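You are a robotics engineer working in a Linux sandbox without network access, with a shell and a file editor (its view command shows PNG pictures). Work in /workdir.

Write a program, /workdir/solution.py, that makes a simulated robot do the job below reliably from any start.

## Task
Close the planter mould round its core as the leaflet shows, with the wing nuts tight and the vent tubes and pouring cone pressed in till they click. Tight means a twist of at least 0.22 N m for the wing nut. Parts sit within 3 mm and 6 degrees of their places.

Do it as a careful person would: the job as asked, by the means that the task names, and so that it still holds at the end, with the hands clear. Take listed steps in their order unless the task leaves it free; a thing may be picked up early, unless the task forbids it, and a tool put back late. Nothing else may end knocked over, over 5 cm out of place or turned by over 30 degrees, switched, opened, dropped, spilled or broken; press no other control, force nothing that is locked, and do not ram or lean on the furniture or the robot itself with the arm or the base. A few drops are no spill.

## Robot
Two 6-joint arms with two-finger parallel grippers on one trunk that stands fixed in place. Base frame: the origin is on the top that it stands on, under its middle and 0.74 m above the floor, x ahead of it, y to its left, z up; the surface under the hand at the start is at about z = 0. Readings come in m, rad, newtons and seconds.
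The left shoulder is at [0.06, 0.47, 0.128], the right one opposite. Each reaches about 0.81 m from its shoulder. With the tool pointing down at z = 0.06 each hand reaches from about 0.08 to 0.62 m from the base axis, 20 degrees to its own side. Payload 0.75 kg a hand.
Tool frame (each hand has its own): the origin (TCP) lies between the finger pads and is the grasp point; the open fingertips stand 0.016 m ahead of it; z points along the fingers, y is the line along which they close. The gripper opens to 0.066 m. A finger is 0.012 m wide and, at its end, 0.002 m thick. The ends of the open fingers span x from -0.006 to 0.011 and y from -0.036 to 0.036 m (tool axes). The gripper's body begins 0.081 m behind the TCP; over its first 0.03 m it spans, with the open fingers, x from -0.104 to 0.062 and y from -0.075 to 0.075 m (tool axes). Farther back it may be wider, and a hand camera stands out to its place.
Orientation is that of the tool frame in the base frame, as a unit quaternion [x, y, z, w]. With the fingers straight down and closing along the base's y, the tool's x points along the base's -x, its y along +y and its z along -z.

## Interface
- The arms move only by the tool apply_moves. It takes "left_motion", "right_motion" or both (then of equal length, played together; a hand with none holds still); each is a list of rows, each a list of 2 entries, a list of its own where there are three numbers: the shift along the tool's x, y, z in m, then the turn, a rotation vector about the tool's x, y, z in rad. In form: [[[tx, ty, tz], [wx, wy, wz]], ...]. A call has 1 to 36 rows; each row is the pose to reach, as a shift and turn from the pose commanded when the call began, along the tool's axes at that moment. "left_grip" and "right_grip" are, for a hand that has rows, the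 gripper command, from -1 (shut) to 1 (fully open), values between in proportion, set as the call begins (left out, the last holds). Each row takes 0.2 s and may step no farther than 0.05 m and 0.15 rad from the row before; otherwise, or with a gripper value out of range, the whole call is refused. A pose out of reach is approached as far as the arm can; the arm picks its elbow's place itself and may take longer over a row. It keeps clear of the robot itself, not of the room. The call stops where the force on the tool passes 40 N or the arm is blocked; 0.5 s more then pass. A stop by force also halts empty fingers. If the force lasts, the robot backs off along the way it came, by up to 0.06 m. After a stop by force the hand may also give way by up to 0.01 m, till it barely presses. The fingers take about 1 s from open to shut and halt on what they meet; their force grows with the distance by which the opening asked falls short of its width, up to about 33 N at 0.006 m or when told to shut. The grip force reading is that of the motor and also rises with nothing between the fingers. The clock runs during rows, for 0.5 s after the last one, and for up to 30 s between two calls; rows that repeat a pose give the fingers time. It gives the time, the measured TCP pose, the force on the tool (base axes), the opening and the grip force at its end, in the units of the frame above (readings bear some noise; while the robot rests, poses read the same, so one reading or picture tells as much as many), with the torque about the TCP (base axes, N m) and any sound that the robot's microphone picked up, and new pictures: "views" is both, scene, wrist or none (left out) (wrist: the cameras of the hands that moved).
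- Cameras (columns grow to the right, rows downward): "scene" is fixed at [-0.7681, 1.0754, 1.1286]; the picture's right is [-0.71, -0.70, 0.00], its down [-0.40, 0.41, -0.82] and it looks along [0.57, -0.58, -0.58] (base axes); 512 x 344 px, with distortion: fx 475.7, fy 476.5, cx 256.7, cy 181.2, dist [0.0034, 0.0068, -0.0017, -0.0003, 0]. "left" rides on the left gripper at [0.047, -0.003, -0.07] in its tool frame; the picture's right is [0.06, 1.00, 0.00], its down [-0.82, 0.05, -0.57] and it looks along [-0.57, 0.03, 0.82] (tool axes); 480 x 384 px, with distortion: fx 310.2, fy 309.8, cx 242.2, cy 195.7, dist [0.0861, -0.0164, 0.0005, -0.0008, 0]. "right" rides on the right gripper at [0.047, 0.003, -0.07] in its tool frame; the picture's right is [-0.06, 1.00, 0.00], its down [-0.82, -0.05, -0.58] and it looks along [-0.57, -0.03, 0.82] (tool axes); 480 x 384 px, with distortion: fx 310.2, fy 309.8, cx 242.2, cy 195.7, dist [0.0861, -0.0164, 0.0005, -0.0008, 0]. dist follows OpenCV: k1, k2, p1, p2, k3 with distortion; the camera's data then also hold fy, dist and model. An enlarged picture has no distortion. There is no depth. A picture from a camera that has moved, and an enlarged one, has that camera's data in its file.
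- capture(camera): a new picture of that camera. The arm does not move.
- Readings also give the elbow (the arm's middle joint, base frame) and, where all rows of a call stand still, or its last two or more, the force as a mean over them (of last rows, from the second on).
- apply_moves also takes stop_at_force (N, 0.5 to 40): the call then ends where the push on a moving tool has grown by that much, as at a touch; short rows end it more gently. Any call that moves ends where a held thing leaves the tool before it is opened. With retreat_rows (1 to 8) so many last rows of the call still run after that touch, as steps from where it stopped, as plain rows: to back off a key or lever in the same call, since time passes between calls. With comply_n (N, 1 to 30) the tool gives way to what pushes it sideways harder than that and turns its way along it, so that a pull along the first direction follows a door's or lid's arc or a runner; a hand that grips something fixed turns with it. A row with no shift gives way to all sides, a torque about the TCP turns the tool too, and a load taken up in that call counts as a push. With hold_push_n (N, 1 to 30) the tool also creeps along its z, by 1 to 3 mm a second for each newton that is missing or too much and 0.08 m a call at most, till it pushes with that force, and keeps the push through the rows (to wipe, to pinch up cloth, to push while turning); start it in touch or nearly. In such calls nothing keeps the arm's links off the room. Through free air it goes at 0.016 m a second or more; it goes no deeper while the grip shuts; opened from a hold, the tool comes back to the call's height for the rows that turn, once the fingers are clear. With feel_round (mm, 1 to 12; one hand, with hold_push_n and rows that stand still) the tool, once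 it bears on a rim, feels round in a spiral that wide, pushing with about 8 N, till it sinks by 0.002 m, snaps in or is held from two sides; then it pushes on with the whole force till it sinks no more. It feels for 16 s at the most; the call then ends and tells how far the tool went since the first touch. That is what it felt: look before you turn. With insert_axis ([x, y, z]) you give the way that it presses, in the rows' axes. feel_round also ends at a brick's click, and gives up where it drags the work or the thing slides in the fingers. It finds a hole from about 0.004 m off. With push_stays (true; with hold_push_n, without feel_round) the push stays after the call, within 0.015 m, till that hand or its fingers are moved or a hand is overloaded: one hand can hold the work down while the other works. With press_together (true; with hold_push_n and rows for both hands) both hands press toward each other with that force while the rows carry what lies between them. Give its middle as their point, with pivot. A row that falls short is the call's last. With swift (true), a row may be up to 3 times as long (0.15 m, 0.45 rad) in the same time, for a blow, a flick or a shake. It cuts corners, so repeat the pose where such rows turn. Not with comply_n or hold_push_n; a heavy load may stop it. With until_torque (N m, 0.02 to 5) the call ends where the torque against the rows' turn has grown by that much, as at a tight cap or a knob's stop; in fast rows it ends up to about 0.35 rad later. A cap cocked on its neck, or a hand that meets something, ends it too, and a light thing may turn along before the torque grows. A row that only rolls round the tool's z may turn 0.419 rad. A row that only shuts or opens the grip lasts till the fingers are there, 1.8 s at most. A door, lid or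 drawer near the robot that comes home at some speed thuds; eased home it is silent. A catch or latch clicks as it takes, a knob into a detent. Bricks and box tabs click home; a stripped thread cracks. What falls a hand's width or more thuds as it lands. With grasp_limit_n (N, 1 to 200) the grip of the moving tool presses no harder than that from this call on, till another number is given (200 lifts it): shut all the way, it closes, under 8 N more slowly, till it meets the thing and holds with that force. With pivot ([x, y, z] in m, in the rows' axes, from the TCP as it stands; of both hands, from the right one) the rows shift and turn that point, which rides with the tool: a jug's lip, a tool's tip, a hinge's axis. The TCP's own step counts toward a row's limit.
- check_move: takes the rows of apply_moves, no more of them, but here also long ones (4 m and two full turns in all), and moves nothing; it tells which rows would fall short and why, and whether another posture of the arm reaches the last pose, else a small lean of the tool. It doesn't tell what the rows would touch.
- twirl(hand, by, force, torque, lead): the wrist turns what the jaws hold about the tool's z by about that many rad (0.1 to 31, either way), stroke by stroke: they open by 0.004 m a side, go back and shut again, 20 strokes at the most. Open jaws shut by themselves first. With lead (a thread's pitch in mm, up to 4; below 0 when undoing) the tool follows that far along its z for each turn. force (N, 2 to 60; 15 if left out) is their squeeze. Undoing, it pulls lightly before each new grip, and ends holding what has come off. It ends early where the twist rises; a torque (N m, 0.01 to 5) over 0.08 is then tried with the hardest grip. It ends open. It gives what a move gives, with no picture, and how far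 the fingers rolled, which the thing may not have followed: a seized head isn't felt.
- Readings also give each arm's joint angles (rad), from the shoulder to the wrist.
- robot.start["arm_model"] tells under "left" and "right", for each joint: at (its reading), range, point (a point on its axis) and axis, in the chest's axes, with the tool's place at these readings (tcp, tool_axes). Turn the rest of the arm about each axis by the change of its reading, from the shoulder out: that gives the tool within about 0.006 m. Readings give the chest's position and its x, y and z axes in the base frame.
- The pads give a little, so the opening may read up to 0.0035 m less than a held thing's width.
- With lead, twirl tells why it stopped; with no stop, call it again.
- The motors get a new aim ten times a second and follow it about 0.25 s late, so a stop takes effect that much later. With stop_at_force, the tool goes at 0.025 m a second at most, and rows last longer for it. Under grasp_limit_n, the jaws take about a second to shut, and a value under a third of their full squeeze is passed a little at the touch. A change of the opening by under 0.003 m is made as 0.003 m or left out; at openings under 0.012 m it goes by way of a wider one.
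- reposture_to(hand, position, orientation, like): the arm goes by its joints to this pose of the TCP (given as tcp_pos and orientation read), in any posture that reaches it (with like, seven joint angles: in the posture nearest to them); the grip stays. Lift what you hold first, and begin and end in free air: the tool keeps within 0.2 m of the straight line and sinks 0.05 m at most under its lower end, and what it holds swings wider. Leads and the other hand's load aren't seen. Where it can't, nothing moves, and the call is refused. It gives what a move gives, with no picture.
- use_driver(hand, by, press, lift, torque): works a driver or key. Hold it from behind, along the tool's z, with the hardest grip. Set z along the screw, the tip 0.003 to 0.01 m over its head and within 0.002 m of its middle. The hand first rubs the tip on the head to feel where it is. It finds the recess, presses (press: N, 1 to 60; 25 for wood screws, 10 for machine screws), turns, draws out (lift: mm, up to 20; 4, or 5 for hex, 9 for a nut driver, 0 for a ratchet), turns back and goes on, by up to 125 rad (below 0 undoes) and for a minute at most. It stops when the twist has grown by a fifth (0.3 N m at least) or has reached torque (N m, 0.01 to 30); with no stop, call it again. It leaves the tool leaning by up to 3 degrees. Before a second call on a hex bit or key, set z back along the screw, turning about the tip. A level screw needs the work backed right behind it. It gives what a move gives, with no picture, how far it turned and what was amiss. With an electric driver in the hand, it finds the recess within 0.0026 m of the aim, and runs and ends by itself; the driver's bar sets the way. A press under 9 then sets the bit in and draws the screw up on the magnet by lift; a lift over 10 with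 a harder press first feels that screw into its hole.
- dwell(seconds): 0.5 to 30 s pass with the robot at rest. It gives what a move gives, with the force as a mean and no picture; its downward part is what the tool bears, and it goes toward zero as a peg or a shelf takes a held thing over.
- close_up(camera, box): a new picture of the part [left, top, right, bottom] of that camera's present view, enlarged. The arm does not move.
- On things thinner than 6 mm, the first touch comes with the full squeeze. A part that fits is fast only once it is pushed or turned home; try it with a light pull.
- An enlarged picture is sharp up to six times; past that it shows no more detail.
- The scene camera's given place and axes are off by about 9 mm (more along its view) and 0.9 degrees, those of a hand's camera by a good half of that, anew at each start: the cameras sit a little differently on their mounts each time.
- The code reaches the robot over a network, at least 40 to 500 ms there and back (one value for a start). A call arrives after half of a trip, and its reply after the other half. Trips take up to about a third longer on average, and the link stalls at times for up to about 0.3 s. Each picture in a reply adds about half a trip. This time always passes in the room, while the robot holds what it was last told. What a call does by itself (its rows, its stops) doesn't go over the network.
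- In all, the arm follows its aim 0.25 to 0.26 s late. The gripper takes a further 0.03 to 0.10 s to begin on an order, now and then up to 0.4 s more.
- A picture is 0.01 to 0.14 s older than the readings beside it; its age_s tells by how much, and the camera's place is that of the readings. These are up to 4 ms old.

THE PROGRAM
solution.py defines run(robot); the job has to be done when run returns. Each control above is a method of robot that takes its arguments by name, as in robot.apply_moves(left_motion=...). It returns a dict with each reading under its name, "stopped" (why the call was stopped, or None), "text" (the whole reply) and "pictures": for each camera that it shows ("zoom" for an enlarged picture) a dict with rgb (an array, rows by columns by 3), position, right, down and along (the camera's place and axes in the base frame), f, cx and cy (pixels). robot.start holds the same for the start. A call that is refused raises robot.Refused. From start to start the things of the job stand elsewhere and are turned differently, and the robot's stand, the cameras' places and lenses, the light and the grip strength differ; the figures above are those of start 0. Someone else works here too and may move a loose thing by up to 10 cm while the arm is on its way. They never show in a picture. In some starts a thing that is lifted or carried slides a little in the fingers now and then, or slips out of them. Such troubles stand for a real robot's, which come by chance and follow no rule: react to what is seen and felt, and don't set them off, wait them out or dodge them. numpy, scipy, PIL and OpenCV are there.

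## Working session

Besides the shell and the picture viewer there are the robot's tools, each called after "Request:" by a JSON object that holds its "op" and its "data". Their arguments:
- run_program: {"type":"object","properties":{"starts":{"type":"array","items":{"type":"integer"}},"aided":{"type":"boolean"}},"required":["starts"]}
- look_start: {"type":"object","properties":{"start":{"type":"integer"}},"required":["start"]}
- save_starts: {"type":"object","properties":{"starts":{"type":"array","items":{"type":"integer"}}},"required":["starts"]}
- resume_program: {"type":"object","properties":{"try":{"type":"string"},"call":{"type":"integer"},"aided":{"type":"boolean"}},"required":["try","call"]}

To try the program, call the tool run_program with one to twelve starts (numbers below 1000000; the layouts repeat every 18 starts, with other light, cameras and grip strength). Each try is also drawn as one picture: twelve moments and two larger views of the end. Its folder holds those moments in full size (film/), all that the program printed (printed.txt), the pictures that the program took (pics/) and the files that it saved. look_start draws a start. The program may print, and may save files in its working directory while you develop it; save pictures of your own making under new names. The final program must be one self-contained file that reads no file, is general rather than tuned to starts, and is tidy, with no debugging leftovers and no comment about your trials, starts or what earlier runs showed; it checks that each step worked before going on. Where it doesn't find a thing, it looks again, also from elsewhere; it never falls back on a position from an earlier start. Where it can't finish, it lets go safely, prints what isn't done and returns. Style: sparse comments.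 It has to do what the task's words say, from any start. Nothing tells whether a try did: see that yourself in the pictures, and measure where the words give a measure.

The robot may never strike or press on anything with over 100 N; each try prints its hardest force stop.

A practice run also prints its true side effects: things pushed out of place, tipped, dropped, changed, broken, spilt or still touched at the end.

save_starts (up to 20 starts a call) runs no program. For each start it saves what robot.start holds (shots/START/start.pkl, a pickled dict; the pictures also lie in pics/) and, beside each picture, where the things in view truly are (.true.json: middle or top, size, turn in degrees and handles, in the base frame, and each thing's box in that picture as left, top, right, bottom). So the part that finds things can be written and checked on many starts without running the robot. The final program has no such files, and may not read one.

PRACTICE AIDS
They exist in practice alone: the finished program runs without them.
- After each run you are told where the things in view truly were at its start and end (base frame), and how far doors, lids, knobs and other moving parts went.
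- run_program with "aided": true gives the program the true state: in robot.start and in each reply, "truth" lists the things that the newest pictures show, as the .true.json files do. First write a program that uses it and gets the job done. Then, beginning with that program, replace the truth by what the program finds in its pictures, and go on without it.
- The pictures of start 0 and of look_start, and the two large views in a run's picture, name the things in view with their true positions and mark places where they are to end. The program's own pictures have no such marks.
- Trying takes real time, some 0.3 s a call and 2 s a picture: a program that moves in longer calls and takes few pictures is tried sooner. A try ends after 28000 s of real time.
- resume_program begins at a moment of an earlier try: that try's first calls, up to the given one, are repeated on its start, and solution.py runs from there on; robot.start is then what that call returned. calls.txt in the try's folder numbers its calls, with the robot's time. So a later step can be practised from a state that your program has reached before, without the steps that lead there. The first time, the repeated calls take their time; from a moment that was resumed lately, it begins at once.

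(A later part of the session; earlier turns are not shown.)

```bash
cd /workdir; cat src/c_parts.py src/d_arm.py
```

```text
# ---------------------------------------------------------------- the parts (sizes in mm)

QUARTER_TURN = np.pi / 2
DOWN = turn(y=np.pi)
TIP = 0.016


def plate_mesh():
    slab = lathe([(148.5, 0), (148.5, 17), (147.1, 18), (0, 18)], STEEL, 4, [0.2, 0, 0.3, 0])
    disc = lathe([(54.15, 18), (52.35, 23.5), (0, 23.5)], ORANGE, 48)
    pin = lathe([(5.5, 23.5), (5.5, 37), (3.9, 41), (0, 41)], STEEL, 16)
    post = prism([(7.47 * np.cos(a), 7.47 * np.sin(a)) for a in np.arange(6) * np.pi / 3], 18, 108.1, STEEL)
    post += lathe([(3.87, 108.1), (3.87, 122), (1.8, 126.4), (0, 126.4)], STEEL, 12)
    peg = lathe([(3.85, 18), (3.85, 26), (1.9, 30), (0, 30)], STEEL, 12)
    corner = post.moved(shift(94 * MM)) + peg.moved(shift(72 * MM))
    return (slab + corner.round_z(4)).moved(turn(z=np.pi / 4)) + disc + pin


def quarter_mesh():
    a = np.linspace(-0.784, 0.784, 13)
    wall = [(62 * np.cos(t), 62 * np.sin(t)) for t in a] + [(55 * np.cos(t), 55 * np.sin(t)) for t in a[::-1]]
    mesh = prism(wall, 0, 89.8, [YELLOW] * 12 + [LINER] * 14, ORANGE, ([1] * 14 + [0.1] * 11 + [1]) * 2)
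    mesh.V[:13, :2] *= 61 / 62
    flange = [(61.7, 0.1), (83.8, 0.1), (83.8, 6.5), (78.3, 6.5), (78.3, 4.3), (61.7, 4.3)]
    mesh += prism(flange, 0, 89.3, [ORANGE] + [YELLOW] * 5, YELLOW).moved(turn(z=-np.pi / 4))
    mesh += prism([(x, -y) for x, y in flange[::-1]], 0, 89.3, YELLOW).moved(turn(z=np.pi / 4))
    mesh += prism(mirrored([(83, 3.7), (81.2, 7.9), (77, 9.7), (60.5, 11.8)]), 0, 5, YELLOW)
    return mesh + lathe([(4.5, 5.05), (4.2, 5.05), (0, 5.05)], [YELLOW, HOLE], 16, [0, 1, 0]).moved(shift(72 * MM))


def clip_mesh():
    half = [(8.3, 7.6), (8.07, 8.75), (7.42, 9.72), (6.45, 10.37), (5.3, 10.6), (-8.23, 10.6),
            (-8.23, 5.4), (-5.25, 5.4), (-5.25, 7.75), (2.1, 7.75)]
    return prism(mirrored(half), 0, 84, BLACK)


def lid_mesh():
    z = 7.95
    corner = lathe([(4.9, z), (4.6, z), (0, z)], [YELLOW, HOLE], 16, [0, 1, 0]).moved(shift(66.47 * MM, 66.47 * MM))
    vent = lathe([(7.8, z), (5.4, z), (4, z), (0, z)], [BLUE, YELLOW, HOLE], 16).moved(shift(43 * MM))
    boss = lathe([(16, 7.9), (16, 30), (8.4, 30), (8.4, 7.9)], WHITE, 32, [1, 1, 1, 0])
    return prism(box(78, 78), 0, 7.9, YELLOW) + (corner + vent).round_z(4) + boss


def nut_mesh():
    hub = lathe([(4.2, 11), (4.2, 0), (9.2, 0), (7, 11), (4.2, 11)], STEEL, 20)
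    wing = prism([(8.3, 2.2), (11.8, 2.8), (19.8, 11), (19.8, 19.6), (19.1, 21.3), (17.6, 22.7), (14.9, 22.9),
                  (12.2, 22.2), (6.3, 11.2)], -1.7, 1.7, STEEL)
    return hub + wing.moved(turn(x=QUARTER_TURN)).round_z(2)


FINGER_RINGS = ((-73, -30, 27, 8, 30), (-50, -30, 27, 6.5, 27), (-30, -19.15, 16.35, 4.61, 22.7),
                (16, -2.5, 7.5, -0.09, 1.55))


def finger_mesh(side):
    V = [(x, side * y, z) for z, a, b, c, d in FINGER_RINGS for x, y in ((b, c), (b, d), (a, d), (a, c))]
    F = prism(box(1, 1), 0, 1, BLACK).F
    F = np.concatenate([F[:8], F[:8] + 4, F[:8] + 8, F[9::2] + 8])
    mesh = solid(V, F[:, ::side], BLACK, 1.0)
    mesh.W[mesh.E[:, 1] < 12] = 0
    return mesh


FINGERS = finger_mesh(1), finger_mesh(-1)


def fingers(gap):
    mesh = FINGERS[0].moved(shift(y=gap / 2)) + FINGERS[1].moved(shift(y=-gap / 2))
    mesh.crease[:] = False
    return mesh


class Grip:
    """A way to hold a part: the tool's pose in the part's frame.

    The fingers close level along `yaw`; a positive `lean` brings the camera over the part. Angles in degrees.
    `cost` says how poorly the camera then sees the part go in; `rest` is how the part lies meanwhile.
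    """

    def __init__(self, point, yaw, lean, width, room, beyond, cost, rest=np.eye(4)):
        self.point = np.array([2.5, 0, 16 - beyond]) * MM
        self.pose = (frame(np.array(point) * MM) @ inv(rest) @ turn(z=(yaw - 90) * DEG) @ DOWN @ turn(y=lean * DEG)
                     @ frame(-self.point))
        self.width, self.opening, self.cost = width * MM, min(OPEN, (width + 2 * room) * MM), cost


def pinches(point, yaws, leans, width, room, beyond, *rest):
    return [Grip(point, yaw, lean, width, room, beyond, cost, *rest) for yaw in yaws for lean, cost in leans.items()]


def wall_grips():
    costs = {(0, 0): 0, (0, 15): 0.2, (15, 0): 0.5, (15, 15): 0.3, (15, 28): 1.2, (28, 15): 1.5, (28, 28): 2,
             (-15, 0): 1.5, (-15, -10): 2.5, (-30, 0): 8}
    grips = []
    for (lean, aside), cost in costs.items():
        for a, flip in ((-aside, 0), (aside, 180)):
            grips.append(Grip((58.5 * np.cos(a * DEG), 58.5 * np.sin(a * DEG), 77), a + flip, lean, 7, 5, 4, cost))
    return grips


class Kind:
    """order: how many turns about z look the same (0: all); clue: what marks it in a picture;
    lying: the poses, besides upright, in which it can rest on the table."""

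    def __init__(self, name, mesh, order, count, clue, grips=(), lying=()):
        self.name, self.mesh, self.order, self.count, self.clue = name, mesh, order, count, clue
        self.grips, self.points = list(grips), surface(mesh, 0.007)
        self.marks = surface(mesh, 0.003, range(11) if STEEL in clue else clue)
        self.centre = (mesh.V.min(0) + mesh.V.max(0)) / 2
        self.size = np.ptp(mesh.V, axis=0)
        self.rests = []
        for T in [np.eye(4)] + list(lying):
            self.rests.append(shift(*-apply(T, self.centre)[:2], -apply(T, mesh.V)[:, 2].min()) @ T)

    def differ(self, a, b):
        """How far the thing's points lie apart at two poses, at most."""
        D, P = inv(a) @ b, self.points[::10]
        step = 2 * np.pi / (self.order or 1000)
        D = D @ turn(z=-step * np.round(heading(D[:, 0]) / step))
        return norm(apply(D, P) - P, axis=1).max()


ROUND = range(0, 360, 20)
MILD = {0: 0, 15: 0.2, 30: 0.8, -15: 1, -30: 3}
SIDEWAYS = {90: 0.3, 75: 0, 60: 0, 50: 0.3, 40: 1, -50: 8, -60: 8, -75: 8, -90: 8}
STEEP = {45: 1.5, 60: 2, -45: 5, -60: 6}
ASKEW = -30, 0, 30, 150, 180, 210
RELAY_ONLY = dict.fromkeys(range(-45, 46, 15), np.inf)
ON_ITS_SIDE = [turn(x=QUARTER_TURN)]

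PLATE = Kind("plate", plate_mesh(), 4, 1, [ORANGE])
CORE = Kind("core", lathe([(0, 0), (28.4, 0), (26, 66), (23.5, 69), (0, 69)], GREEN, 32), 0, 1, [GREEN],
            pinches((0, 0, 54), ROUND, MILD, 53, 7, 4))
QUARTER = Kind("quarter", quarter_mesh(), 1, 4, [ORANGE, YELLOW], wall_grips())
CLIP = Kind("clip", clip_mesh(), 1, 4, [BLACK],
            pinches((0, 0, 73), (90, 270), {0: 0, 15: 0, 30: 0.5, 45: 1, -15: 3, -30: 8}, 21.2, 5, 4)
            + pinches((0, 0, 73), (0, 180), {0: 1, 15: 1, 30: 1.5, 45: 2}, 16.5, 5, 4))
LID = Kind("lid", lid_mesh(), 4, 1, [YELLOW], pinches((0, 0, 18), ROUND, MILD, 32, 8, 4))
NUT = Kind("wing nut", nut_mesh(), 2, 4, [STEEL],
           pinches((0, 0, 15), (0, 180), {**SIDEWAYS, **MILD}, 39.6, 6, 5)
           + pinches((0, 0, 6), (70, 90, 110, 250, 270, 290), RELAY_ONLY, 12.5, 8, 3, *ON_ITS_SIDE), ON_ITS_SIDE)
TUBE = Kind("vent tube", lathe([(3, 10), (3, 0), (3.01, 0), (3.75, 1.5), (3.75, 7.07), (6.35, 7.07), (6.35, 49),
                                (4, 49), (4, 30)], BLUE, 20, [0, 0.3, 1, 1, 1, 1, 1, 0.3, 0]), 0, 4, [BLUE],
            pinches((0, 0, 36), (0, 180), SIDEWAYS, 12.7, 7, 3.5) + pinches((0, 0, 40), ROUND, MILD, 12.7, 7, 3.5)
            + sum((pinches((0, 0, z), ASKEW, RELAY_ONLY, 12.7, 8, 3.5, *ON_ITS_SIDE) for z in (17, 39)), [])
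            + sum((pinches((x, 0, 24.5), (90, 270), RELAY_ONLY, 49, 6, 2, *ON_ITS_SIDE) for x in (-4, 0, 4)), []),
            ON_ITS_SIDE)
CONE = Kind("pouring cone", lathe([(0, 0), (7, 0), (8.26, 2), (8.26, 15.4), (14.05, 15.4), (14.05, 19.5), (26, 41.2),
                                   (26, 55.2), (24.3, 55.2), (24.3, 41.2), (5, 19.5)], WHITE, 32,
                                  [0, 1, 1, 1, 1, 1, 1, 1, 1, 0, 0]), 0, 1, [STEEL],
            pinches((0, 0, 46), ROUND, MILD, 52, 7, 3) + pinches((0, 0, 48), (0, 180), STEEP, 52, 7, 4),
            [turn(x=65.7 * DEG)])
VENT_BLOCK = Kind("vent block", prism(box(140, 30), 0, 22, WOOD), 2, 1, [WOOD])
CLIP_BLOCK = Kind("clip block", prism(box(110, 22.5), 0, 18, WOOD), 2, 1, [WOOD])
CLIP.rests.append(shift(z=0.005))
TUBE.rests.append(shift(z=0.009))
CONE.marks = CONE.marks[CONE.marks[:, 2] > 0.052]
LEAFLET = Kind("leaflet", prism([(1.5, 0), (1.5, 297)] + [(-1.5, h) for h in range(297, -1, -11)], -210, 210, WHITE)
               .moved(turn(y=30 * DEG) @ turn(x=QUARTER_TURN)), 1, 1, [WHITE])

FOOT = (lathe([(111, 0), (111, 20), (0, 20)], BLACK, 8).moved(turn(z=np.pi / 8))
        + lathe([(75, 20), (75, 130), (0, 130)], BLACK, 12)
        + prism(box(70, 75), 0, 75, BLACK).moved(shift(-0.12)))
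STAND = [(lathe([(55, 0), (55, 900), (0, 900)], BLACK, 12), shift()),
         (FOOT, shift(0.06, 0.47)), (FOOT, shift(0.06, -0.47))]
BEYOND = [(prism(box(600, 100), 0, z, ANY), shift(0.3, y)) for y, z in ((0.75, 80), (0.83, 380), (-0.88, 380))]
# ---------------------------------------------------------------- arms

UPPER, FORE, HAND = np.array([0.05955, 0, 0.3]), 0.3, 0.1997
NUDGE = 0.011       # a joint takes no notice of a much smaller change of its command
SUBSETS = [np.nonzero([k >> j & 1 for j in range(6)])[0] for k in range(1, 64)]
JOINTS = [0, 1, 3, 4, 5, 6]


def spin(axis, a):
    R = np.zeros(np.shape(a) + (3, 3))
    i, j = (axis + 1) % 3, (axis + 2) % 3
    R[..., axis, axis] = 1
    R[..., i, i] = R[..., j, j] = np.cos(a)
    R[..., j, i], R[..., i, j] = np.sin(a), -np.sin(a)
    return R


def frames(p, R):
    T = np.zeros(R.shape[:-2] + (4, 4))
    T[..., :3, :3], T[..., :3, 3], T[..., 3, 3] = R, p, 1
    return T


def camera_frame(pic):
    u, _, vt = np.linalg.svd(np.c_[pic["right"], pic["down"], pic["along"]])
    return frame(pic["position"], u @ vt)


class Arm:
    """One arm. Joint angles q are the true ones: the readings plus the calibrated offsets."""

    def __init__(self, robot, side):
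        self.robot, self.side = robot, side
        model = robot.start["arm_model"][side]
        self.shoulder = np.add(model["point"][1], robot.start["chest position"])
        self.limits = np.array(model["range"])[JOINTS]
        self.offset, self.sag, self.way = np.zeros((3, 6))
        self.read(robot.start)
        self.forget()
        self.nominal = inv(self.tool) @ camera_frame(robot.start["pictures"][side])
        self.mount = self.nominal
        self.gain = table_gain(robot.start["pictures"][side]["rgb"])
        self.held = self.grip = self.grasp = self.hold = None
        self.snaps = 0

    def chain(self, q):
        """Elbow, wrist and tool pose."""
        base = spin(2, q[..., 0])
        fore = base @ spin(1, q[..., 1] + q[..., 2] - np.pi / 2)
        R = fore @ spin(0, q[..., 3]) @ spin(1, q[..., 4] + np.pi / 2) @ spin(2, q[..., 5])
        elbow = self.shoulder + base @ spin(1, q[..., 1]) @ UPPER
        wrist = elbow + FORE * fore[..., 0]
        return elbow, wrist, frames(wrist + HAND * R[..., 2], R)

    def fk(self, q):
        return self.chain(q)[2]

    def ik(self, T):
        w = T[..., :3, 3] - HAND * T[..., :3, 2] - self.shoulder
        yaw, rise = np.arctan2(w[..., 1], w[..., 0]), np.arctan2(w[..., 2], norm(w[..., :2], axis=-1))
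        d, a = norm(w, axis=-1), norm(UPPER)
        upper = np.pi / 2 - rise - np.arccos(np.clip((a * a + d * d - FORE ** 2) / (2 * a * d), -1, 1))
        upper -= np.arctan2(UPPER[0], UPPER[2])
        pitch = np.arccos(np.clip((FORE ** 2 + d * d - a * a) / (2 * FORE * d), -1, 1)) - rise
        M = np.swapaxes(spin(2, yaw) @ spin(1, pitch), -1, -2) @ T[..., :3, :3]
        return np.stack([yaw, upper, pitch + np.pi / 2 - upper, np.arctan2(M[..., 1, 2], -M[..., 2, 2]),
                         np.arccos(np.clip(M[..., 0, 2], -1, 1)), np.arctan2(M[..., 0, 1], -M[..., 0, 0])], -1)

    def ease(self, q):
        """How far a posture is from the joints' stops, from singular postures and from the hand meeting the arm."""
        read = q - self.offset
        stops = np.minimum(read - self.limits[:, 0], self.limits[:, 1] - read).min(-1) - 0.04
        bend, roll = np.sin(q[..., 4]), q[..., 5]
        housing = np.arccos((bend * (25 * abs(np.sin(roll)) - 107 * np.cos(roll)) - 67 * np.cos(q[..., 4])) / 129)
        own = np.minimum.reduce([q[..., 2] - 0.4, 2.7 - q[..., 2], q[..., 4] - 0.3, 2.6 - abs(q[..., 3]),
                                 housing - 0.45])
        return np.minimum(stops, own)

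    def read(self, reply):
        get = lambda name: reply[self.side + "_" + name]
        self.q = self.ik(frame(get("tcp_pos"), Rotation.from_quat(get("orientation")).as_matrix())) + self.offset
        self.tool = self.fk(self.q)
        self.gap, self.squeeze = get("finger_gap"), get("gripper_force")
        self.force, self.torque = np.array(get("ft_force")), np.array(get("torque"))
        self.reply = reply

    def call(self, name, **args):
        reply = getattr(self.robot, name)(**args)
        self.read(reply)
        self.snaps += "snap" in str(reply.get("heard"))
        return reply

    def play(self, rows, opening=None, **args):
        """False if the robot stopped early."""
        if opening is not None:
            args[self.side + "_grip"] = float(np.clip(2 * opening / OPEN - 1, -1, 1))
        if self.call("apply_moves", **{self.side + "_motion": rows}, **args)["stopped"]:
            self.forget()
            return False
        return True

    def rows(self, commands, step):
        """Rows through the joint commands, for as far as one call goes, and the commands that are left."""
        origin, rows, last = inv(self.fk(self.command)), [], np.zeros(6)
        commands = list(commands)
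        while commands and len(rows) < 32 and norm(last[3:]) < 2.4:
            share = 1.0
            for _ in range(12):
                q = self.command + share * (commands[0] - self.command)
                row = untwist(origin @ self.fk(q))
                excess = max(norm(row[:3] - last[:3]) / step, norm(row[3:] - last[3:]) / min(0.14, 12 * step))
                if excess <= 1:
                    break
                share /= np.ceil(excess)
            if share == 1.0:
                commands.pop(0)
            rows.append([row[:3].tolist(), row[3:].tolist()])
            self.command, last = q, row
        return rows, commands

    def send(self, commands, step=0.045, **args):
        while len(commands):
            rows, commands = self.rows(commands, step)
            if not self.play(rows, **args):
                return False
        return True

    def set_fingers(self, opening):
        self.send([self.command] * 2, opening=opening)

    def roll(self, by, step=0.41, wait=0, nudge=(0, 0, 0), **args):
        """Turns the last joint, after waiting for the fingers and shifting the tool by a nudge in base axes."""
        origin, n = self.fk(self.command), int(abs(by) / step) + 1
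        offset = (origin[:3, :3].T @ nudge).tolist()
        self.command = self.ik(shift(*nudge) @ origin) + [0, 0, 0, 0, 0, by]
        return self.play([[offset, [0, 0, by * max(k, 0) / n]] for k in range(1 - wait, n + 1)], **args)

    def push(self, force, rows=2, **args):
        """Presses straight down."""
        down = (self.tool[:3, :3].T @ -EZ).tolist()
        self.play([[[0, 0, 0], [0, 0, 0]]] * rows, hold_push_n=force, insert_axis=down, **args)
        self.forget()

    def aim(self, q, way):
        """The command at which the joints, moving the given way, come to rest at q despite weight and friction."""
        upper = UPPER[0] * np.cos(q[1]) + UPPER[2] * np.sin(q[1])
        pitch = q[1] + q[2] - np.pi / 2
        fore = FORE * np.cos(pitch)
        hand = HAND * (np.cos(pitch) * np.cos(q[4]) - np.sin(pitch) * np.sin(q[4]) * np.cos(q[3]))
        shoulder, elbow = upper + 0.64 * fore + 0.21 * hand, fore + 0.37 * hand
        friction = np.array([4.8, 2.6 + 29.6 * abs(shoulder), 7.2 + 8 * elbow, 3.7, 3.1, 6])
        weight = np.array([0, -52.3 * shoulder, -35.5 * elbow, 9 * np.sin(q[3]) * np.sin(q[4]), -20 * hand, 0])
        return q - self.offset + self.sag + 1e-3 * (weight + way * friction)

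    def forget(self):
        """For after the robot has changed the commanded pose by itself."""
        self.way = np.zeros(6)
        self.command, self.lost = self.aim(self.q, self.way), True

    def sync(self):
        """Makes the commanded pose known again; in free air only."""
        if self.lost:
            T = self.fk(self.command)
            try:
                self.call("reposture_to", hand=self.side, position=T[:3, 3].tolist(),
                          orientation=Rotation.from_matrix(T[:3, :3]).as_quat().tolist(),
                          like=list(self.reply[self.side + "_joint angles"]))
                self.lost = False
            except self.robot.Refused:
                pass

    def learn(self, moved, gain):
        if not self.lost:
            self.sag = self.sag + gain * moved * np.clip(self.command - self.aim(self.q, self.way), -0.015, 0.015)

    def follow(self, path, touching=False, **args):
        """Goes through joint angles, leading each joint by its friction."""
        commands, at, command, run = [], self.q, self.command, np.zeros(6)
        for q in path:
            moves = abs(q - at) > 0.004
            way = np.where(moves, np.sign(q - at), self.way)
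            if not commands:
                commands.append(command + 0.8 * (self.aim(at, way) - self.aim(at, self.way)))
            run = np.where(way == self.way, run, 0) + moves * abs(q - at)
            at, command, self.way = np.where(moves, q, at), np.where(moves, self.aim(q, way), command), way
            commands.append(command)
        done = self.send(commands, **args)
        if done and not touching:
            self.learn(run > NUDGE, 0.25)
        return done

    def jacobian(self, point):
        q = self.q + 1e-5 * np.eye(6)
        return np.array([np.r_[apply(T, point) - apply(self.tool, point), rotvec(T @ inv(self.tool))]
                         for T in self.fk(q)]).T / 1e-5

    def error(self, T, point=(0, 0, 0)):
        """The shift of a point of the tool and the turn that are missing to pose T, in base axes."""
        return np.r_[apply(T, point) - apply(self.tool, point), rotvec(T @ inv(self.tool))]

    def settle(self, T, point=(0, 0, 0), level=0.5 * MM, height=1.5 * MM, tilt=0.8 * DEG, tries=10):
        """Each move of a joint ends a little off by chance, so only the joints that matter are moved again."""
        weight = 1 / np.array([level, level, height, tilt, tilt, tilt])
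        for _ in range(tries):
            e = weight * self.error(T, point)
            if max(norm(e[:2]), abs(e[2]), norm(e[3:])) < 1:
                return True
            J = weight[:, None] * self.jacobian(point)
            plans = []
            for joints in SUBSETS:
                d = np.linalg.lstsq(J[:, joints], e, rcond=None)[0]
                plans.append((norm(e - J[:, joints] @ d) ** 2 + (0.0018 * norm(J[:, joints])) ** 2, joints, d))
            _, joints, d = min(plans, key=lambda plan: plan[0])
            change = np.zeros(6)
            change[joints] = d
            moved = change != 0
            self.way = np.where(moved, np.sign(change), self.way)
            command = np.where(moved, self.aim(self.q + change, self.way), self.command)
            short = moved & ((command - self.command) * self.way < NUDGE)
            back = np.where(short, np.minimum(command * self.way, self.command * self.way) - NUDGE, 0) * self.way
            back = np.where(short, back, self.command)
            if self.send([back, back, command] if short.any() else [command]):
                self.learn(moved, 0.4)
        return False
```

```bash
cd /workdir; cat src/f_plan.py src/h_hands.py
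```

```text
# ---------------------------------------------------------------- clearance and routes

def block(x0, x1, y, z0, z1):
    return prism([(x1, -y), (x1, y), (x0, y), (x0, -y)], z0, z1, BLACK)


BODY = surface(block(-41, 34, 79, -104, -78) + block(-29, 21, 79, -80, -69) + block(-45, 35, 35, -230, -104)
               + block(-111, -45, 29, -137, -88) + block(30, 66, 24, -94, -67), 0.015)
FINGER = surface(FINGERS[0], 0.008)


def hand_points(opening, load=None):
    """The hand and what it holds, in the tool's frame."""
    one = FINGER + [0, opening / 2, 0]
    return np.concatenate([one, one * [1, -1, 1], BODY] + ([] if load is None else [load]))


def placed(T, P):
    return P @ np.swapaxes(T[..., :3, :3], -1, -2) + T[..., None, :3, 3]


class Map:
    """Heights of what stands on the table, grown by several margins."""

    CELL, CORNER, SHAPE = 0.002, np.array([-0.3, -0.9]), (600, 900)
    MARGINS = np.float32([0, 2, 4, 6, 8, 12, 18, 26]) * np.float32(MM)

    def __init__(self, meshes):
        tri = np.concatenate([apply(T, m.V)[m.F[m.N @ T[2, :3] > 0.02]] for m, T in meshes])
        tri = tri[np.argsort(tri[:, :, 2].max(1))]
        cells = np.round(16 * (tri[:, :, 1::-1] - self.CORNER[::-1]) / self.CELL).astype(np.int32)
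        height = np.full(self.SHAPE, -1, np.float32)
        for corners, z in zip(cells, tri[:, :, 2].max(1).tolist()):
            cv2.fillConvexPoly(height, corners, z, cv2.LINE_8, 4)
        layers = []
        for margin in self.MARGINS:
            r = int(round(margin / self.CELL))
            layers.append(cv2.dilate(height, (np.hypot(*np.mgrid[-r:r + 1, -r:r + 1]) < r + 0.45).astype(np.uint8)))
        self.layers = np.stack(layers, -1)

    def gaps(self, P):
        """Each point's distance from the things on the table; below 0 inside them."""
        cell = np.clip(np.round((P[..., :2] - self.CORNER) / self.CELL).astype(int), 0, np.array(self.SHAPE) - 1)
        above = P[..., 2:].astype(np.float32) - self.layers[cell[..., 0], cell[..., 1]]
        return np.minimum(above, self.MARGINS).max(-1)

    def clearance(self, arm, q, points, table=0.0):
        """For each posture in q. `table` is added to the height over the table top."""
        out = []
        for chunk in np.array_split(q, len(q) // 60 + 1):
            elbow, wrist, T = arm.chain(chunk)
            P = placed(T, points)
            forearm = wrist[:, None] + np.linspace(0, 1, 12)[:, None] * (elbow - wrist)[:, None] - 0.04 * EZ
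            gap = np.minimum(self.gaps(P).min(1), self.gaps(forearm).min(1))
            out.append(np.minimum(gap, P[..., 2].min(1) + table))
        return np.concatenate(out)


def line(arm, start, end, step=0.015):
    """Postures along a straight line between two poses of the tool, without the first."""
    move = untwist(inv(start) @ end)
    n = int(max(norm(move[:3]) / step, norm(move[3:]) / 0.1)) + 1
    return arm.ik(np.array([start @ twist(move * k / n) for k in range(1, n + 1)]))


def duration(path):
    return sum(abs((b - a) * [1.5, 1.5, 1.5, 1, 1, 1]).max() for a, b in zip(path, path[1:]))


def route(arm, goal, obstacles, points):
    """Postures that lead to a goal, rising at both ends and between them as far as needed, and their clearance."""
    def raised(q, heights):
        out = [arm.ik(shift(z=h) @ arm.fk(q)) for h in heights]
        return [(0, q)] + [(h, p) for h, p in zip(heights, out) if arm.ease(p) > min(0, arm.ease(q)) - 0.02
                           and abs(p - q).max() < 1.5]

    def upright(q, h):
        return list(line(arm, arm.fk(q), shift(z=h) @ arm.fk(q), 0.04)) if h else []

    start, chance, options = arm.q, np.random.default_rng(0), []
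    ends = [raised(q, (0.03, 0.06, 0.1, 0.15, 0.22)) for q in (start, goal)]
    ample = min([0.02] + [obstacles.clearance(arm, np.array([q for _, q in end]), points).max() - MM for end in ends])
    for up, a in ends[0]:
        for down, b in ends[1]:
            half = (a + b) / 2
            detours = half - [0, 0.2, 0, 0, 0, 0] + chance.normal(size=(240 // len(ends[0]) // len(ends[1]), 6)) * 0.35
            for middle in [m for _, m in raised(half, (0.07, 0.15, 0.25))] + [half - [0, 0.4, 0, 0, 0, 0], *detours]:
                options.append((duration([start, a, middle, b, goal]), up, down, [a, middle, b]))
    best = None
    for _, up, down, via in sorted(options, key=lambda o: o[0]):
        q = np.concatenate([np.linspace(a, b, int(duration([a, b]) / 0.06) + 2) for a, b in zip(via, via[1:])])
        floor = min(0, arm.ease(via[0]), arm.ease(via[2])) - 0.1
        gap = obstacles.clearance(arm, q[::4], points).min() if arm.ease(q).min() > floor else -1
        if best is None or gap > best[0] + MM:
            gap = min(gap, obstacles.clearance(arm, q, points).min())
            if best is None or gap > best[0] + MM:
                best = gap, upright(start, up) + via[1:2] + upright(goal, down)[::-1] + [goal]
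            if gap > ample:
                break
    return best[1], best[0]


BACK = shift(z=-0.055)


def cheapest(options, surcharge):
    """Of (cost, ...) tuples, the one that is cheapest with its surcharge; None if none is finite."""
    best = None
    for option in sorted((o for o in options if o[0] < np.inf), key=lambda o: o[0])[:400]:
        if best and option[0] >= best[0]:
            break
        cost = option[0] + surcharge(*option[1:])
        if cost < (best[0] if best else np.inf):
            best = (cost,) + option[1:]
    return best


class Planner:
    """Chooses the arm, the grip and the end pose for bringing a part from one place to another."""

    def __init__(self, arms, kind, obstacles):
        self.arms, self.kind, self.obstacles = arms, kind, obstacles

    @staticmethod
    def strain(arm, tools):
        ease = np.min([arm.ease(arm.ik(T)) for T in tools], 0)
        return np.where(ease > 0.02, 6 * np.maximum(0, 0.3 - ease), np.inf)

    def room(self, arm, grip, pose):
        """A cost for how near the open hand comes to other things."""
        q = arm.ik(pose @ grip.pose @ np.array([np.eye(4), BACK]))
        gap = self.obstacles.clearance(arm, q, hand_points(grip.opening), table=0.006).min()
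        return max(0, 9 - gap / MM) ** 2 / 10 if gap > 0.0005 else np.inf

    def on_table(self, arm, grip, poses):
        T = poses @ grip.pose
        cost = np.where((T[..., 2, 2] < -0.55) & (abs(T[..., 2, 1]) < 0.2), 2 * (1 + T[..., 2, 2]), np.inf)
        return cost + self.strain(arm, [T, T @ BACK, shift(z=0.06) @ T]) if cost.min() < np.inf else cost

    def takes(self, pose):
        options = [(self.on_table(arm, grip, pose), arm, grip) for arm in self.arms for grip in self.kind.grips]
        options = [(c + self.room(arm, grip, pose), arm, grip) for c, arm, grip in options if c < np.inf]
        return sorted((o for o in options if o[0] < np.inf), key=lambda o: o[0])

    def end(self, arm, grip, goals, rise, near=None):
        """The cheapest of the goals for this grip, to be come at from `rise` above."""
        T = goals @ grip.pose
        costs = grip.cost + self.strain(arm, [T, shift(z=rise / 2) @ T, shift(z=rise) @ T, T @ BACK])
        if near is not None:
            costs = costs + 0.1 * abs(arm.ik(T) - near).max(1)
        return cheapest(zip(costs, goals), lambda goal: self.room(arm, grip, goal))

    def direct(self, takes, pose, goals, rise):
        ends = {}

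        def surcharge(arm, grip):
            ends[arm, grip] = self.end(arm, grip, goals, rise, arm.ik(pose @ grip.pose))
            return ends[arm, grip][0] - grip.cost if ends[arm, grip] else np.inf

        best = cheapest([(c + grip.cost, arm, grip) for c, arm, grip in takes], surcharge)
        return best and best + (ends[best[1:]][1],)

    def spots(self):
        """Poses at which the part could be put down in the open."""
        rests = {NUT: NUT.rests, TUBE: TUBE.rests[1:2]}.get(self.kind, self.kind.rests[:1])
        grid = np.mgrid[0.1:0.5:0.03, -0.42:0.45:0.03].reshape(2, -1).T
        grid = grid[self.obstacles.gaps(np.c_[grid, np.zeros(len(grid))]) > 0.025]
        poses = np.array([flat(x, y, yaw * DEG) @ rest for x, y in grid for yaw in range(0, 360, 30) for rest in rests])
        return poses[self.obstacles.gaps(placed(poses, self.kind.points[::len(self.kind.points) // 30])).min(1) > 0.025]

    def relay(self, takes, goals, rise):
        """A place on the table from which the part can be taken in a better way."""
        spots = self.spots()
        ends = [(self.end(arm, grip, goals, rise), arm, grip) for arm in self.arms for grip in self.kind.grips
                if len(spots) and grip.cost < np.inf and self.on_table(arm, grip, spots[::37]).min() < np.inf]
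        ends = sorted(((end[0], arm, grip) for end, arm, grip in ends if end), key=lambda o: o[0])
        if not (takes and ends):
            return None
        legs = takes[:24], ends[:24]
        first, second = (np.array([c + self.on_table(arm, grip, spots) for c, arm, grip in leg]) for leg in legs)
        first += 0.5 * norm(spots[:, :2, 3] - goals[0, :2, 3], axis=1)
        options = [(first[i, k] + second[j, k], legs[0][i][1:], legs[1][j][1:], spots[k])
                   for k, (i, j) in enumerate(zip(first.argmin(0), second.argmin(0)))]
        best = cheapest(options, lambda a, b, spot: self.room(*a, spot) + self.room(*b, spot))
        return best and (best[0], *best[1], best[3])
# ---------------------------------------------------------------- moving about and looking

class Trouble(Exception):
    pass


class Thing:
    """seat: its place in the plate's frame once it has been put there; done: checked, and made fast if need be."""

    def __init__(self, kind, pose):
        self.kind, self.pose, self.seat, self.done = kind, pose, None, False

    def centre(self):
        return apply(self.pose, self.kind.centre)

    def points(self):
        return apply(self.pose, self.kind.points)


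CAMERA_DOWN = turn(z=-QUARTER_TURN) @ turn(x=np.pi)


class Hands:
    """Both arms and what is known of the things on the table."""

    def __init__(self, robot):
        self.robot = robot
        self.arms = [Arm(robot, "left"), Arm(robot, "right")]
        self.things, self.fixtures, self.leaflet = [], [], []
        self.plate, self.last_seen = None, {}

    def meshes(self, without=()):
        held = [arm.held for arm in self.arms]
        return [(t.kind.mesh, t.pose) for t in self.things if t not in without and t not in held]

    def map(self, without=()):
        return Map(self.meshes(without) + STAND + BEYOND + self.fixtures)

    def outline(self, arm, opening=None):
        load = arm.held and apply(arm.hold, arm.held.kind.points)
        return hand_points(max(arm.gap, opening or 0), load)

    def check_hold(self, arm):
        if arm.held and arm.gap < arm.grip.width - 0.005:
            thing, arm.held = arm.held, None
            thing.pose = arm.tool @ arm.hold
            self.miss(thing)

    def miss(self, thing):
        self.things.remove(thing)
        self.last_seen[thing.kind] = thing.centre() * [1, 1, 0]
        raise Trouble("a %s went missing" % thing.kind.name)

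    def park(self, arm):
        q = np.array([np.sign(arm.shoulder[1]) * 0.25, -0.5, 1.9, 0, 1.5, 0])
        if abs(arm.q - q).max() > 0.2:
            self.go(arm, q)

    def go(self, arm, q, opening=None):
        arm.sync()
        path, gap = route(arm, q, self.map(), self.outline(arm, opening))
        self.note("go", arm.side, q, gap, len(path))
        if gap < 0:
            raise Trouble("no clear way for the %s arm" % arm.side)
        arrived = arm.follow(path, opening=opening)
        self.check_hold(arm)
        if not arrived or abs(arm.q - q).max() > 0.12:
            raise Trouble("the %s arm was stopped on its way" % arm.side)

    def travel(self, arm, T, opening=None):
        for other in self.arms:
            if other is not arm:
                self.park(other)
        self.go(arm, arm.ik(T), opening)

    def straight(self, arm, T, step=0.02, **args):
        arm.follow(line(arm, arm.tool, T), step=step, **args)
        self.check_hold(arm)

    def shoot(self, arm, points=None, margin=0.006):
        """A picture, enlarged to the given points."""
        pic = self.robot.start["pictures"][arm.side]
        size = np.array(pic["rgb"].shape[1::-1])
        middle, half = size / 2, size / 2
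        if points is not None:
            P = apply(inv(arm.tool @ arm.mount), points)
            z = np.maximum(P[:, 2:], 0.03)
            uv = P[:, :2] / z * pic["f"] * 1.02 + [pic["cx"], pic["cy"]]
            grow = margin * pic["f"] / z
            lo, hi = np.clip((uv - grow).min(0), 0, size), np.clip((uv + grow).max(0), 0, size)
            half = size / 2 * np.clip(((hi - lo) / size).max(), 0.2, 1)
            middle = np.clip((lo + hi) / 2, half, size - half)
        window = [int(round(v)) for v in np.r_[middle - half, middle + half]]
        return Shot(arm, self.robot.close_up(camera=arm.side, box=window)["pictures"]["zoom"])

    def gaze(self, arm, point, distance, yaw, pitch=0.0, roll=0.0):
        """Tool pose from which the camera looks at a point; yaw counts from the line from the shoulder."""
        bearing = heading(point - arm.shoulder) + yaw
        camera = frame(point) @ turn(z=bearing) @ turn(y=-pitch) @ turn(x=roll) @ shift(z=distance)
        return camera @ turn(z=np.pi) @ CAMERA_DOWN @ inv(arm.mount)

    def usable(self, arm, poses, obstacles, margin=0.02):
        """The postures for those of the poses that are within reach and clear."""
        q = arm.ik(np.array(poses))
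        q = q[arm.ease(q) > 0.03]
        return q[obstacles.clearance(arm, q, self.outline(arm)) > margin] if len(q) else q

    def tour(self, arm, postures):
        """Goes to each of the postures, the nearest first."""
        postures = list(postures)
        while postures:
            q = postures.pop(np.argmin([duration([arm.q, q]) for q in postures]))
            self.travel(arm, arm.fk(q), OPEN)
            yield

    def survey(self, places, distance, count, earlier=()):
        """Pictures that, with earlier ones, show the places on the table as often as can be."""
        def shows(camera):
            P = apply(inv(camera), places)
            u, v = abs(P[:, 0] / P[:, 2]), P[:, 1] / P[:, 2]
            return ((u < 0.68) & (abs(v) < 0.53) & ((v < -0.28) | (u < 0.35 + 0.3 * v))) / norm(P, axis=1)

        obstacles, options = self.map(), []
        for arm in self.arms:
            poses = [self.gaze(arm, p, distance, yaw * DEG, lean * DEG) for p in places[::len(places) // 50 + 1]
                     for yaw in range(0, 360, 45) for lean in (0, 15, 35)]
            options += [(arm, q) for q in self.usable(arm, poses, obstacles)]
        worth = np.array([shows(arm.fk(q) @ arm.mount) for arm, q in options])
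        want = 0.2 ** sum((shows(shot.camera()) > 0 for shot in earlier), np.zeros(len(places)))
        chosen, shots = [], []
        for _ in range(count if options else 0):
            k = np.argmax(worth @ want)
            chosen.append(options[k])
            want *= 1 - 0.8 * (worth[k] > 0)
        for arm in self.arms:
            shots += [self.shoot(arm) for _ in self.tour(arm, [q for a, q in chosen if a is arm])]
        return shots

    def varied_views(self, arm, point, count):
        poses = [self.gaze(arm, point, 0.28, yaw * DEG, pitch * DEG, roll * DEG)
                 for yaw in range(-165, 180, 30) for pitch in (0, 20, 40) for roll in (-20, 0, 20)]
        q = self.usable(arm, poses, self.map())
        chosen = [q[norm(q - arm.q, axis=1).argmin()]]
        while len(chosen) < count:
            chosen.append(q[norm((q[:, None] - chosen) * [2, 2, 2, 1, 1.5, 0.5], axis=2).min(1).argmax()])
        return chosen

    def around(self, thing, arm=None):
        """What may hide a thing."""
        near = [t for t in self.things if norm(t.centre() - thing.centre()) > 0.25]
        out = self.meshes(near + [thing])
        if arm is not None and arm.held not in (None, thing):
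            out.append((arm.held.kind.mesh, arm.tool @ arm.hold))
        return out

    def note(self, *what):
        pass
```

```bash
cd /workdir; cat src/i_start.py dev/lab.py
```

```text
# ---------------------------------------------------------------- getting to know the table

def places(lo, hi):
    grid = np.mgrid[lo[0]:hi[0]:0.03, lo[1]:hi[1]:0.03].reshape(2, -1).T
    grid = np.c_[grid, np.full(len(grid), 0.03)]
    return grid[Map(STAND).gaps(grid) > 0]


TABLE = (0.0, -0.58), (0.66, 0.63)


def cover(height):
    """What the arms keep above until they know what stands on the table."""
    return [(prism(box(500, 800), 0, height, ANY), shift(0.3))]


def nearest_turn(pose, like, order):
    """The pose that looks the same and is nearest to another."""
    step = 2 * np.pi / (order or 1000)
    return pose @ turn(z=step * np.round(heading((inv(pose) @ like)[:, 0]) / step))


class Bench(Hands):
    def calibrate_fingers(self, cal, arm):
        poses = [self.gaze(arm, np.array([0.3, arm.shoulder[1] / 2, 0]), 0.42, yaw * DEG, 15 * DEG)
                 for yaw in range(0, 360, 30)]
        q = self.usable(arm, poses, self.map())
        self.travel(arm, arm.fk(min(q, key=lambda p: duration([arm.q, p]))), OPEN)
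        arm.gain = table_gain(self.robot.capture(camera=arm.side)["pictures"][arm.side]["rgb"])
        shots = [self.shoot(arm)]
        for opening in (0.04, 0.018):
            arm.set_fingers(opening)
            shots.append(self.shoot(arm))
        cal.add_fingers(shots, (8 * MM, 3 * MM, 1 * MM, 0.4 * MM))
        return shots

    def landmark(self, thing, shot, guess, error):
        spread = np.array([1, 1, 1, 0.25, 0.25, 0.25]) * error / MM
        return Fit(thing.kind.mesh, guess, [shot], frame(thing.centre()), spread, error, self.around(thing))

    def calibrate_on_plate(self, cal, shot):
        plate, centre = self.plate, self.plate.pose[:2, 3]
        guesses = [plate.pose]
        if sum(s.arm is shot.arm for s, t in cal.sightings if t) < 3:
            found = Search([shot], centre - 0.15, centre + 0.15).find(PLATE, 1, [], 0)
            guesses += [nearest_turn(f.pose, plate.pose, 4) for f in found]
        fit = max((self.landmark(plate, shot, guess, 12 * MM) for guess in guesses), key=lambda f: f.quality)
        fit = self.landmark(plate, shot, fit.pose, 6 * MM)
        self.note("cal", shot, fit, cal)
        if fit.quality > 0.6:
            cal.add(shot, plate, fit)
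            cal.solve()

    def calibrate_on_all(self, cal, shots, error):
        for thing in self.things:
            for shot in seeing(shots, thing.centre(), 0.9):
                fit = self.landmark(thing, shot, thing.pose, error)
                cal.sightings.pop((shot, thing), None)
                if fit.quality > 0.6 and fit.seen > 60:
                    cal.add(shot, thing, fit)
        cal.solve()
        self.note("calibrated", cal)

    def first_sight(self, kind, shots):
        """The thing's pose in the first picture that shows it well; the cameras do not agree yet."""
        for shot in shots:
            for fit in Search([shot]).find(kind, 1, [], 0):
                self.note("first", kind, fit)
                if fit.quality > 0.6:
                    return fit.pose
        raise Trouble("the %s was not found" % kind.name)

    def missing(self, kind):
        return kind.count - sum(t.kind is kind for t in self.things)

    def add_found(self, kind, search, enough=ENOUGH):
        count = self.missing(kind)
        fits = search.find(kind, count, self.meshes() + STAND + self.leaflet, 4) if count else []
        self.note("found", kind, fits)
        self.things += [Thing(kind, fit.pose) for fit in fits[:count] if fit.support > enough]

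    def take_stock(self, kinds, shots):
        """Finds all things of these kinds, and takes more pictures for as long as some are missing."""
        for attempt in range(3):
            if attempt:
                shots += self.survey(places(*TABLE), 0.38, 4, shots)
            search = Search(shots)
            for kind in kinds:
                if kind is CLIP:
                    self.clips_in_sockets(shots)
                self.add_found(kind, search, ENOUGH - 0.05 * attempt)
            if not any(self.missing(kind) for kind in kinds):
                break

    def clips_in_sockets(self, shots):
        for holder in [t for t in self.things if t.kind is CLIP_BLOCK]:
            sockets = apply(holder.pose, np.outer([-78, -26, 26, 78], EX) * MM)[:, :2]
            search = Search(shots, sockets.min(0) - 0.01, sockets.max(0) + 0.01)
            search.within &= norm(search.ground[:, :, None] - sockets, axis=3).min(2) < 0.009
            self.add_found(CLIP, search, 0.3)

    def look_for(self, kind):
        """Looks where a thing was last seen, then all over the table."""
        if kind in self.last_seen:
            centre = self.last_seen.pop(kind)[:2]
            shots = self.survey(places(centre - 0.13, centre + 0.13), 0.32, 3)
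            self.add_found(kind, Search(shots, centre - 0.2, centre + 0.2), 0.52)
        if self.missing(kind):
            self.take_stock([kind], self.survey(places(*TABLE), 0.42, 10))

    def get_ready(self):
        cal = Calibration(self.arms)
        self.fixtures = cover(130)
        for arm in self.arms:
            self.park(arm)
        scene = Shot(None, self.robot.capture(camera="scene")["pictures"]["scene"])
        self.fixtures = cover(260)
        hands = [shot for arm in self.arms[::-1] for shot in self.calibrate_fingers(cal, arm)]
        shots = self.survey(places(*TABLE), 0.42, 10)
        plate, leaflet = (self.first_sight(kind, [scene] + shots) for kind in (PLATE, LEAFLET))
        self.plate = Thing(PLATE, plate)
        self.things = [self.plate]
        self.fixtures = cover(130) + [(LEAFLET.mesh, shift(-0.02, y) @ leaflet) for y in (-0.02, 0.02)]
        close = []
        for arm in self.arms[::-1]:
            for _ in self.tour(arm, self.varied_views(arm, apply(self.plate.pose, [0, 0, 0.04]), 5)):
                close.append(self.shoot(arm, self.plate.points(), 0.015))
                self.calibrate_on_plate(cal, close[-1])
        cal.add_fingers(hands, [0.6 * MM])
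        self.calibrate_on_all(cal, shots + close, 6 * MM)
        guess = frame(self.plate.pose[:3, 3] - plate[:3, 3]) @ leaflet
        self.leaflet = [(LEAFLET.mesh, shift(x, y) @ guess) for x in (-0.012, 0) for y in (-0.02, 0.02)]
        self.take_stock([LID, QUARTER, CORE], shots)
        for error in (8 * MM, 4 * MM):
            self.calibrate_on_all(cal, shots + close, error)
        self.take_stock([VENT_BLOCK, CLIP_BLOCK, CLIP, TUBE, CONE, NUT], shots)
        self.fixtures = self.leaflet
        self.note("stock", shots)
"""dev harness: checkpoints, logging, truth seeds"""
from eng import *
import copyreg, time, traceback, os
KINDS={k.name:k for k in list(globals().values()) if isinstance(k,Kind)}
def _kind(n): return KINDS[n]
copyreg.pickle(Kind,lambda k:(_kind,(k.name,)))
def _view(u8,d):
    v=View.__new__(View); v.__dict__.update(d); v.rgb=u8.astype(np.float32); return v
copyreg.pickle(View,lambda v:(_view,(v.rgb.astype(np.float16),{k:x for k,x in v.__dict__.items() if k!='rgb'})))
def say(*a):
    with open('o.txt','a') as f: print(' '.join(' '.join(str(x).split()) if isinstance(x,np.ndarray) else str(x) for x in a),file=f)
def U(T): return np.round(untwist(T)*np.repeat([1e3,1/DEG],3),1)+0.0
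import eng; eng.U=U
class Rob:
    def __init__(s,robot,n=0,start=None):
        s.r=robot; s.n=n; s.Refused=robot.Refused; s.start=start or robot.start; s.log=[]; s.truth={}; s.truths=[]; s.time=0; s.wall=0
    def __getattr__(s,name):
        if name.startswith('__'): raise AttributeError(name)
        def f(**k):
            t=time.time(); out=getattr(s.r,name)(**k); s.n+=1; s.wall+=time.time()-t
            s.time=out.get('time_s',s.time)
            if 'truth' in out:
                s.truth=out['truth']
                if name=='close_up': s.truths.append(s.truth)
            s.log.append((s.n,name,k,dict({a:b for a,b in out.items() if a!='pictures' and (a!='truth' or name=='close_up')},cams={c:{a:b for a,b in p.items() if a!='rgb'} for c,p in out.get('pictures',{}).items()})))
            known=('time_s','left_','right_','chest ')
            extra=[l for l in out['text'].split('\n') if l and not l.startswith(known) and 'of its own' not in l and 'joints allow' not in l and not l.startswith('truth')]
            if extra or out['stopped']: name=='capture' or say('   [%d %s]'%(s.n,name),out['stopped'] or '',' | '.join(extra)[:400])
            return out
        return f
    def __reduce__(s): return (dict,(dict(n=s.n,start=s.start),))
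def checkpoint(job,name):
    os.makedirs('/workdir/ck',exist_ok=True)
    pickle.dump(job,open('/workdir/ck/%s.pkl'%name,'wb'))
    say('== checkpoint',name,os.path.basename(os.getcwd()),'call',job.robot.n,'t=%.0f'%job.robot.time)
def restore(robot,name):
    job=pickle.load(open('/workdir/ck/%s.pkl'%name,'rb'))
    job.robot=Rob(robot,**job.robot)
    for a in job.arms: a.robot=job.robot
    return job
def snap(job,tag,shots,*fits):
    ims=[draw(s.view,[e for f in fits for e in f.edges if e.view is s.view]) for s in shots]
    cv2.imwrite('d_%04d_%s.jpg'%(job.robot.n,tag.replace(' ','')),np.hstack(ims))
def rel(a,b,c): O=frame(c); return U(inv(a@O)@b@O)
def note(self,what,*a):
    sp=lambda f:'%.2f/%d'%(f.support,f.seen)
    if what=='cal': pass
    elif what=='first': say('  first',a[0].name,'%.2f %.2f'%(a[1].vote,a[1].quality),U(a[1].pose))
    elif what=='calibrated': say('  misfit %.1f %.1f'%(np.median(a[0].misfit),a[0].misfit.max()),U(self.plate.pose))
    elif what=='found':
        if a[1]: say('  found',a[0].name,'|'.join('%.2f (%.2f,%.2f)'%(f.support,*f.centre[:2]) for f in a[1][:a[0].count+1]))
    elif what=='stock': cv2.imwrite('top.png',top(self,a[0]))
    elif what=='step':
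        n=sum(t.done for t in self.things); say('== step',n,a[0].name,'call',self.robot.n,'t=%.0f'%self.robot.time); pickle.dump(self,open('ck_%d.pkl'%n,'wb'))
    elif what=='mould':
        fit,shot=a; say('  mould',sp(fit),U(inv(self.plate.pose)@fit.pose)); snap(self,'m',[shot],fit,*[f for f in getattr(note,'held',[]) if f.edges[0].view is shot.view])
    elif what=='held':
        arm,firm,slid,shot=a; t=shot.tool(); say('  held',sp(firm),U(inv(t)@firm.pose@inv(arm.grasp)),sp(slid),U(inv(t)@slid.pose@inv(arm.grasp))); note.held=[slid if slid.support>firm.support+.1 else firm]
    elif what=='examine':
        thing,fits,shot,plate=a; ref=plate@thing.seat if thing.seat is not None else thing.pose
        say('  examine',*[x for f in fits for x in (sp(f),rel(ref,f.pose,thing.kind.centre*[1,1,0]))]); snap(self,'x',[shot],fits[0])
    elif what=='locate':
        thing,fits,best,shot=a; say('  locate',[sp(f) for f in fits],U(inv(frame(thing.centre()))@best.pose@inv(thing.pose)@frame(thing.centre()))); snap(self,'l',[shot],best)
    elif what=='go':
        if a[2]<0.008: say('  go',a[0],np.round(a[1],2),'gap %.0f'%(a[2]*1e3),a[3])
    else: say(' ',what,*a)
def top(job,shots):
    G=np.mgrid[.72:-.08:-.001,.66:-.66:-.001].transpose(1,2,0); P=np.dstack([G,np.full(G.shape[:2],.01)]); best=np.full(G.shape[:2],9.); im=np.zeros(G.shape[:2]+(3,),np.float32)
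    for sh in shots:
        uv=sh.pixels(P).astype(np.float32); free=cv2.remap(np.float32(1-silhouette(sh,[])),uv,None,cv2.INTER_NEAREST)
        d=np.where(free>0,norm(P[...,:2]-sh.camera()[:2,3],axis=2),9); m=d<best; best[m]=d[m]; im[m]=cv2.remap(sh.view.rgb,uv,None,cv2.INTER_LINEAR)[m]
    im=(np.clip(im*1.4,0,1)*255).astype(np.uint8)[:,:,::-1].copy()
    for t in job.things:
        for p in t.points()[t.points()[:,2]<.02][::2]: cv2.circle(im,(int((.66-p[1])*1e3),int((.72-p[0])*1e3)),1,(0,255,0),-1)
    return im
def resume(robot,path):
    job=pickle.load(open('/workdir/runs/'+path,'rb')); job.robot=Rob(robot,**job.robot)
    for a in job.arms: a.robot=job.robot
    return job
Hands.note=note
def truth_pose(t):
    x,y,z=t['centre']; yaw=t['yaw']*DEG; n=t['name']
    if n=='mould plate': return PLATE,flat(x,y,yaw)
    if n=='mould core': return CORE,flat(x,y,0)
    if n=='mould quarter': return QUARTER,flat(x,y,yaw)@shift(-.061)
    if n=='flange clip': return CLIP,flat(x,y,yaw,.005)
    if n=='mould lid': return LID,flat(x,y,yaw)
    if n=='wing nut': return NUT,flat(x,y,yaw,.009)@turn(x=np.pi/2)@shift(z=-.0115)
    if n=='vent tube': return TUBE,flat(x,y,yaw+np.pi/2,.0065)@turn(x=np.pi/2)@shift(z=-.0245)
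    if n=='pouring cone': return CONE,flat(x,y,0)
def watchdog(cpu=2500,wall=4500):
    import threading
    t0=time.time(); c0=time.process_time()
    def watch():
        while True:
            threading.Event().wait(5)
            if time.process_time()-c0>cpu or time.time()-t0>wall: say('WATCHDOG'); os._exit(1)
    threading.Thread(target=watch,daemon=True).start()
def guarded(f):
    def run(robot):
        box=[]; t=time.time(); watchdog(); pickle.dump(robot.start,open('start.pkl','wb'))
        try: f(robot,box)
        except Exception: say(traceback.format_exc())
        if box:
            r=box[0].robot; pickle.dump(r.log,open('log.pkl','wb'))
            say('calls',r.n,'sim %.0f'%r.time,'wall %.0f'%(time.time()-t),'in calls %.0f'%r.wall,'cpu %.0f'%time.process_time())
    return run

def truths(job,name):
    return [(t['centre'],t['yaw'],t['tilt']) for t in job.robot.truth if name in t['name']]

import json
class Replay:
    """gives back a run's replies in order, whatever is asked"""
    class Refused(Exception): pass
    def __init__(s,folder):
        s.folder=folder; s.log=pickle.load(open(folder+'/log.pkl','rb')); s.start=pickle.load(open(folder+'/start.pkl','rb')); s.k=0
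        s.files=sorted((f for f in glob.glob(folder+'/pics/*.png') if '/000_' not in f),key=lambda f:int(os.path.basename(f).split('_')[0]))
    def __getattr__(s,name):
        def f(**k):
            n,nm,args,out=s.log[s.k]; s.k+=1; assert nm==name,(n,nm,name)
            out=dict(out,pictures={})
            for cam in out['cams']: out['pictures'][cam]=dict(out['cams'][cam],rgb=cv2.imread(s.files.pop(0))[:,:,::-1].copy())
            return out
        return f
def all_truths(lists):
    out={}
    for L in lists:
        for t in L: out[t['name'],round(t['centre'][0],2),round(t['centre'][1],2)]=t
    return list(out.values())
```

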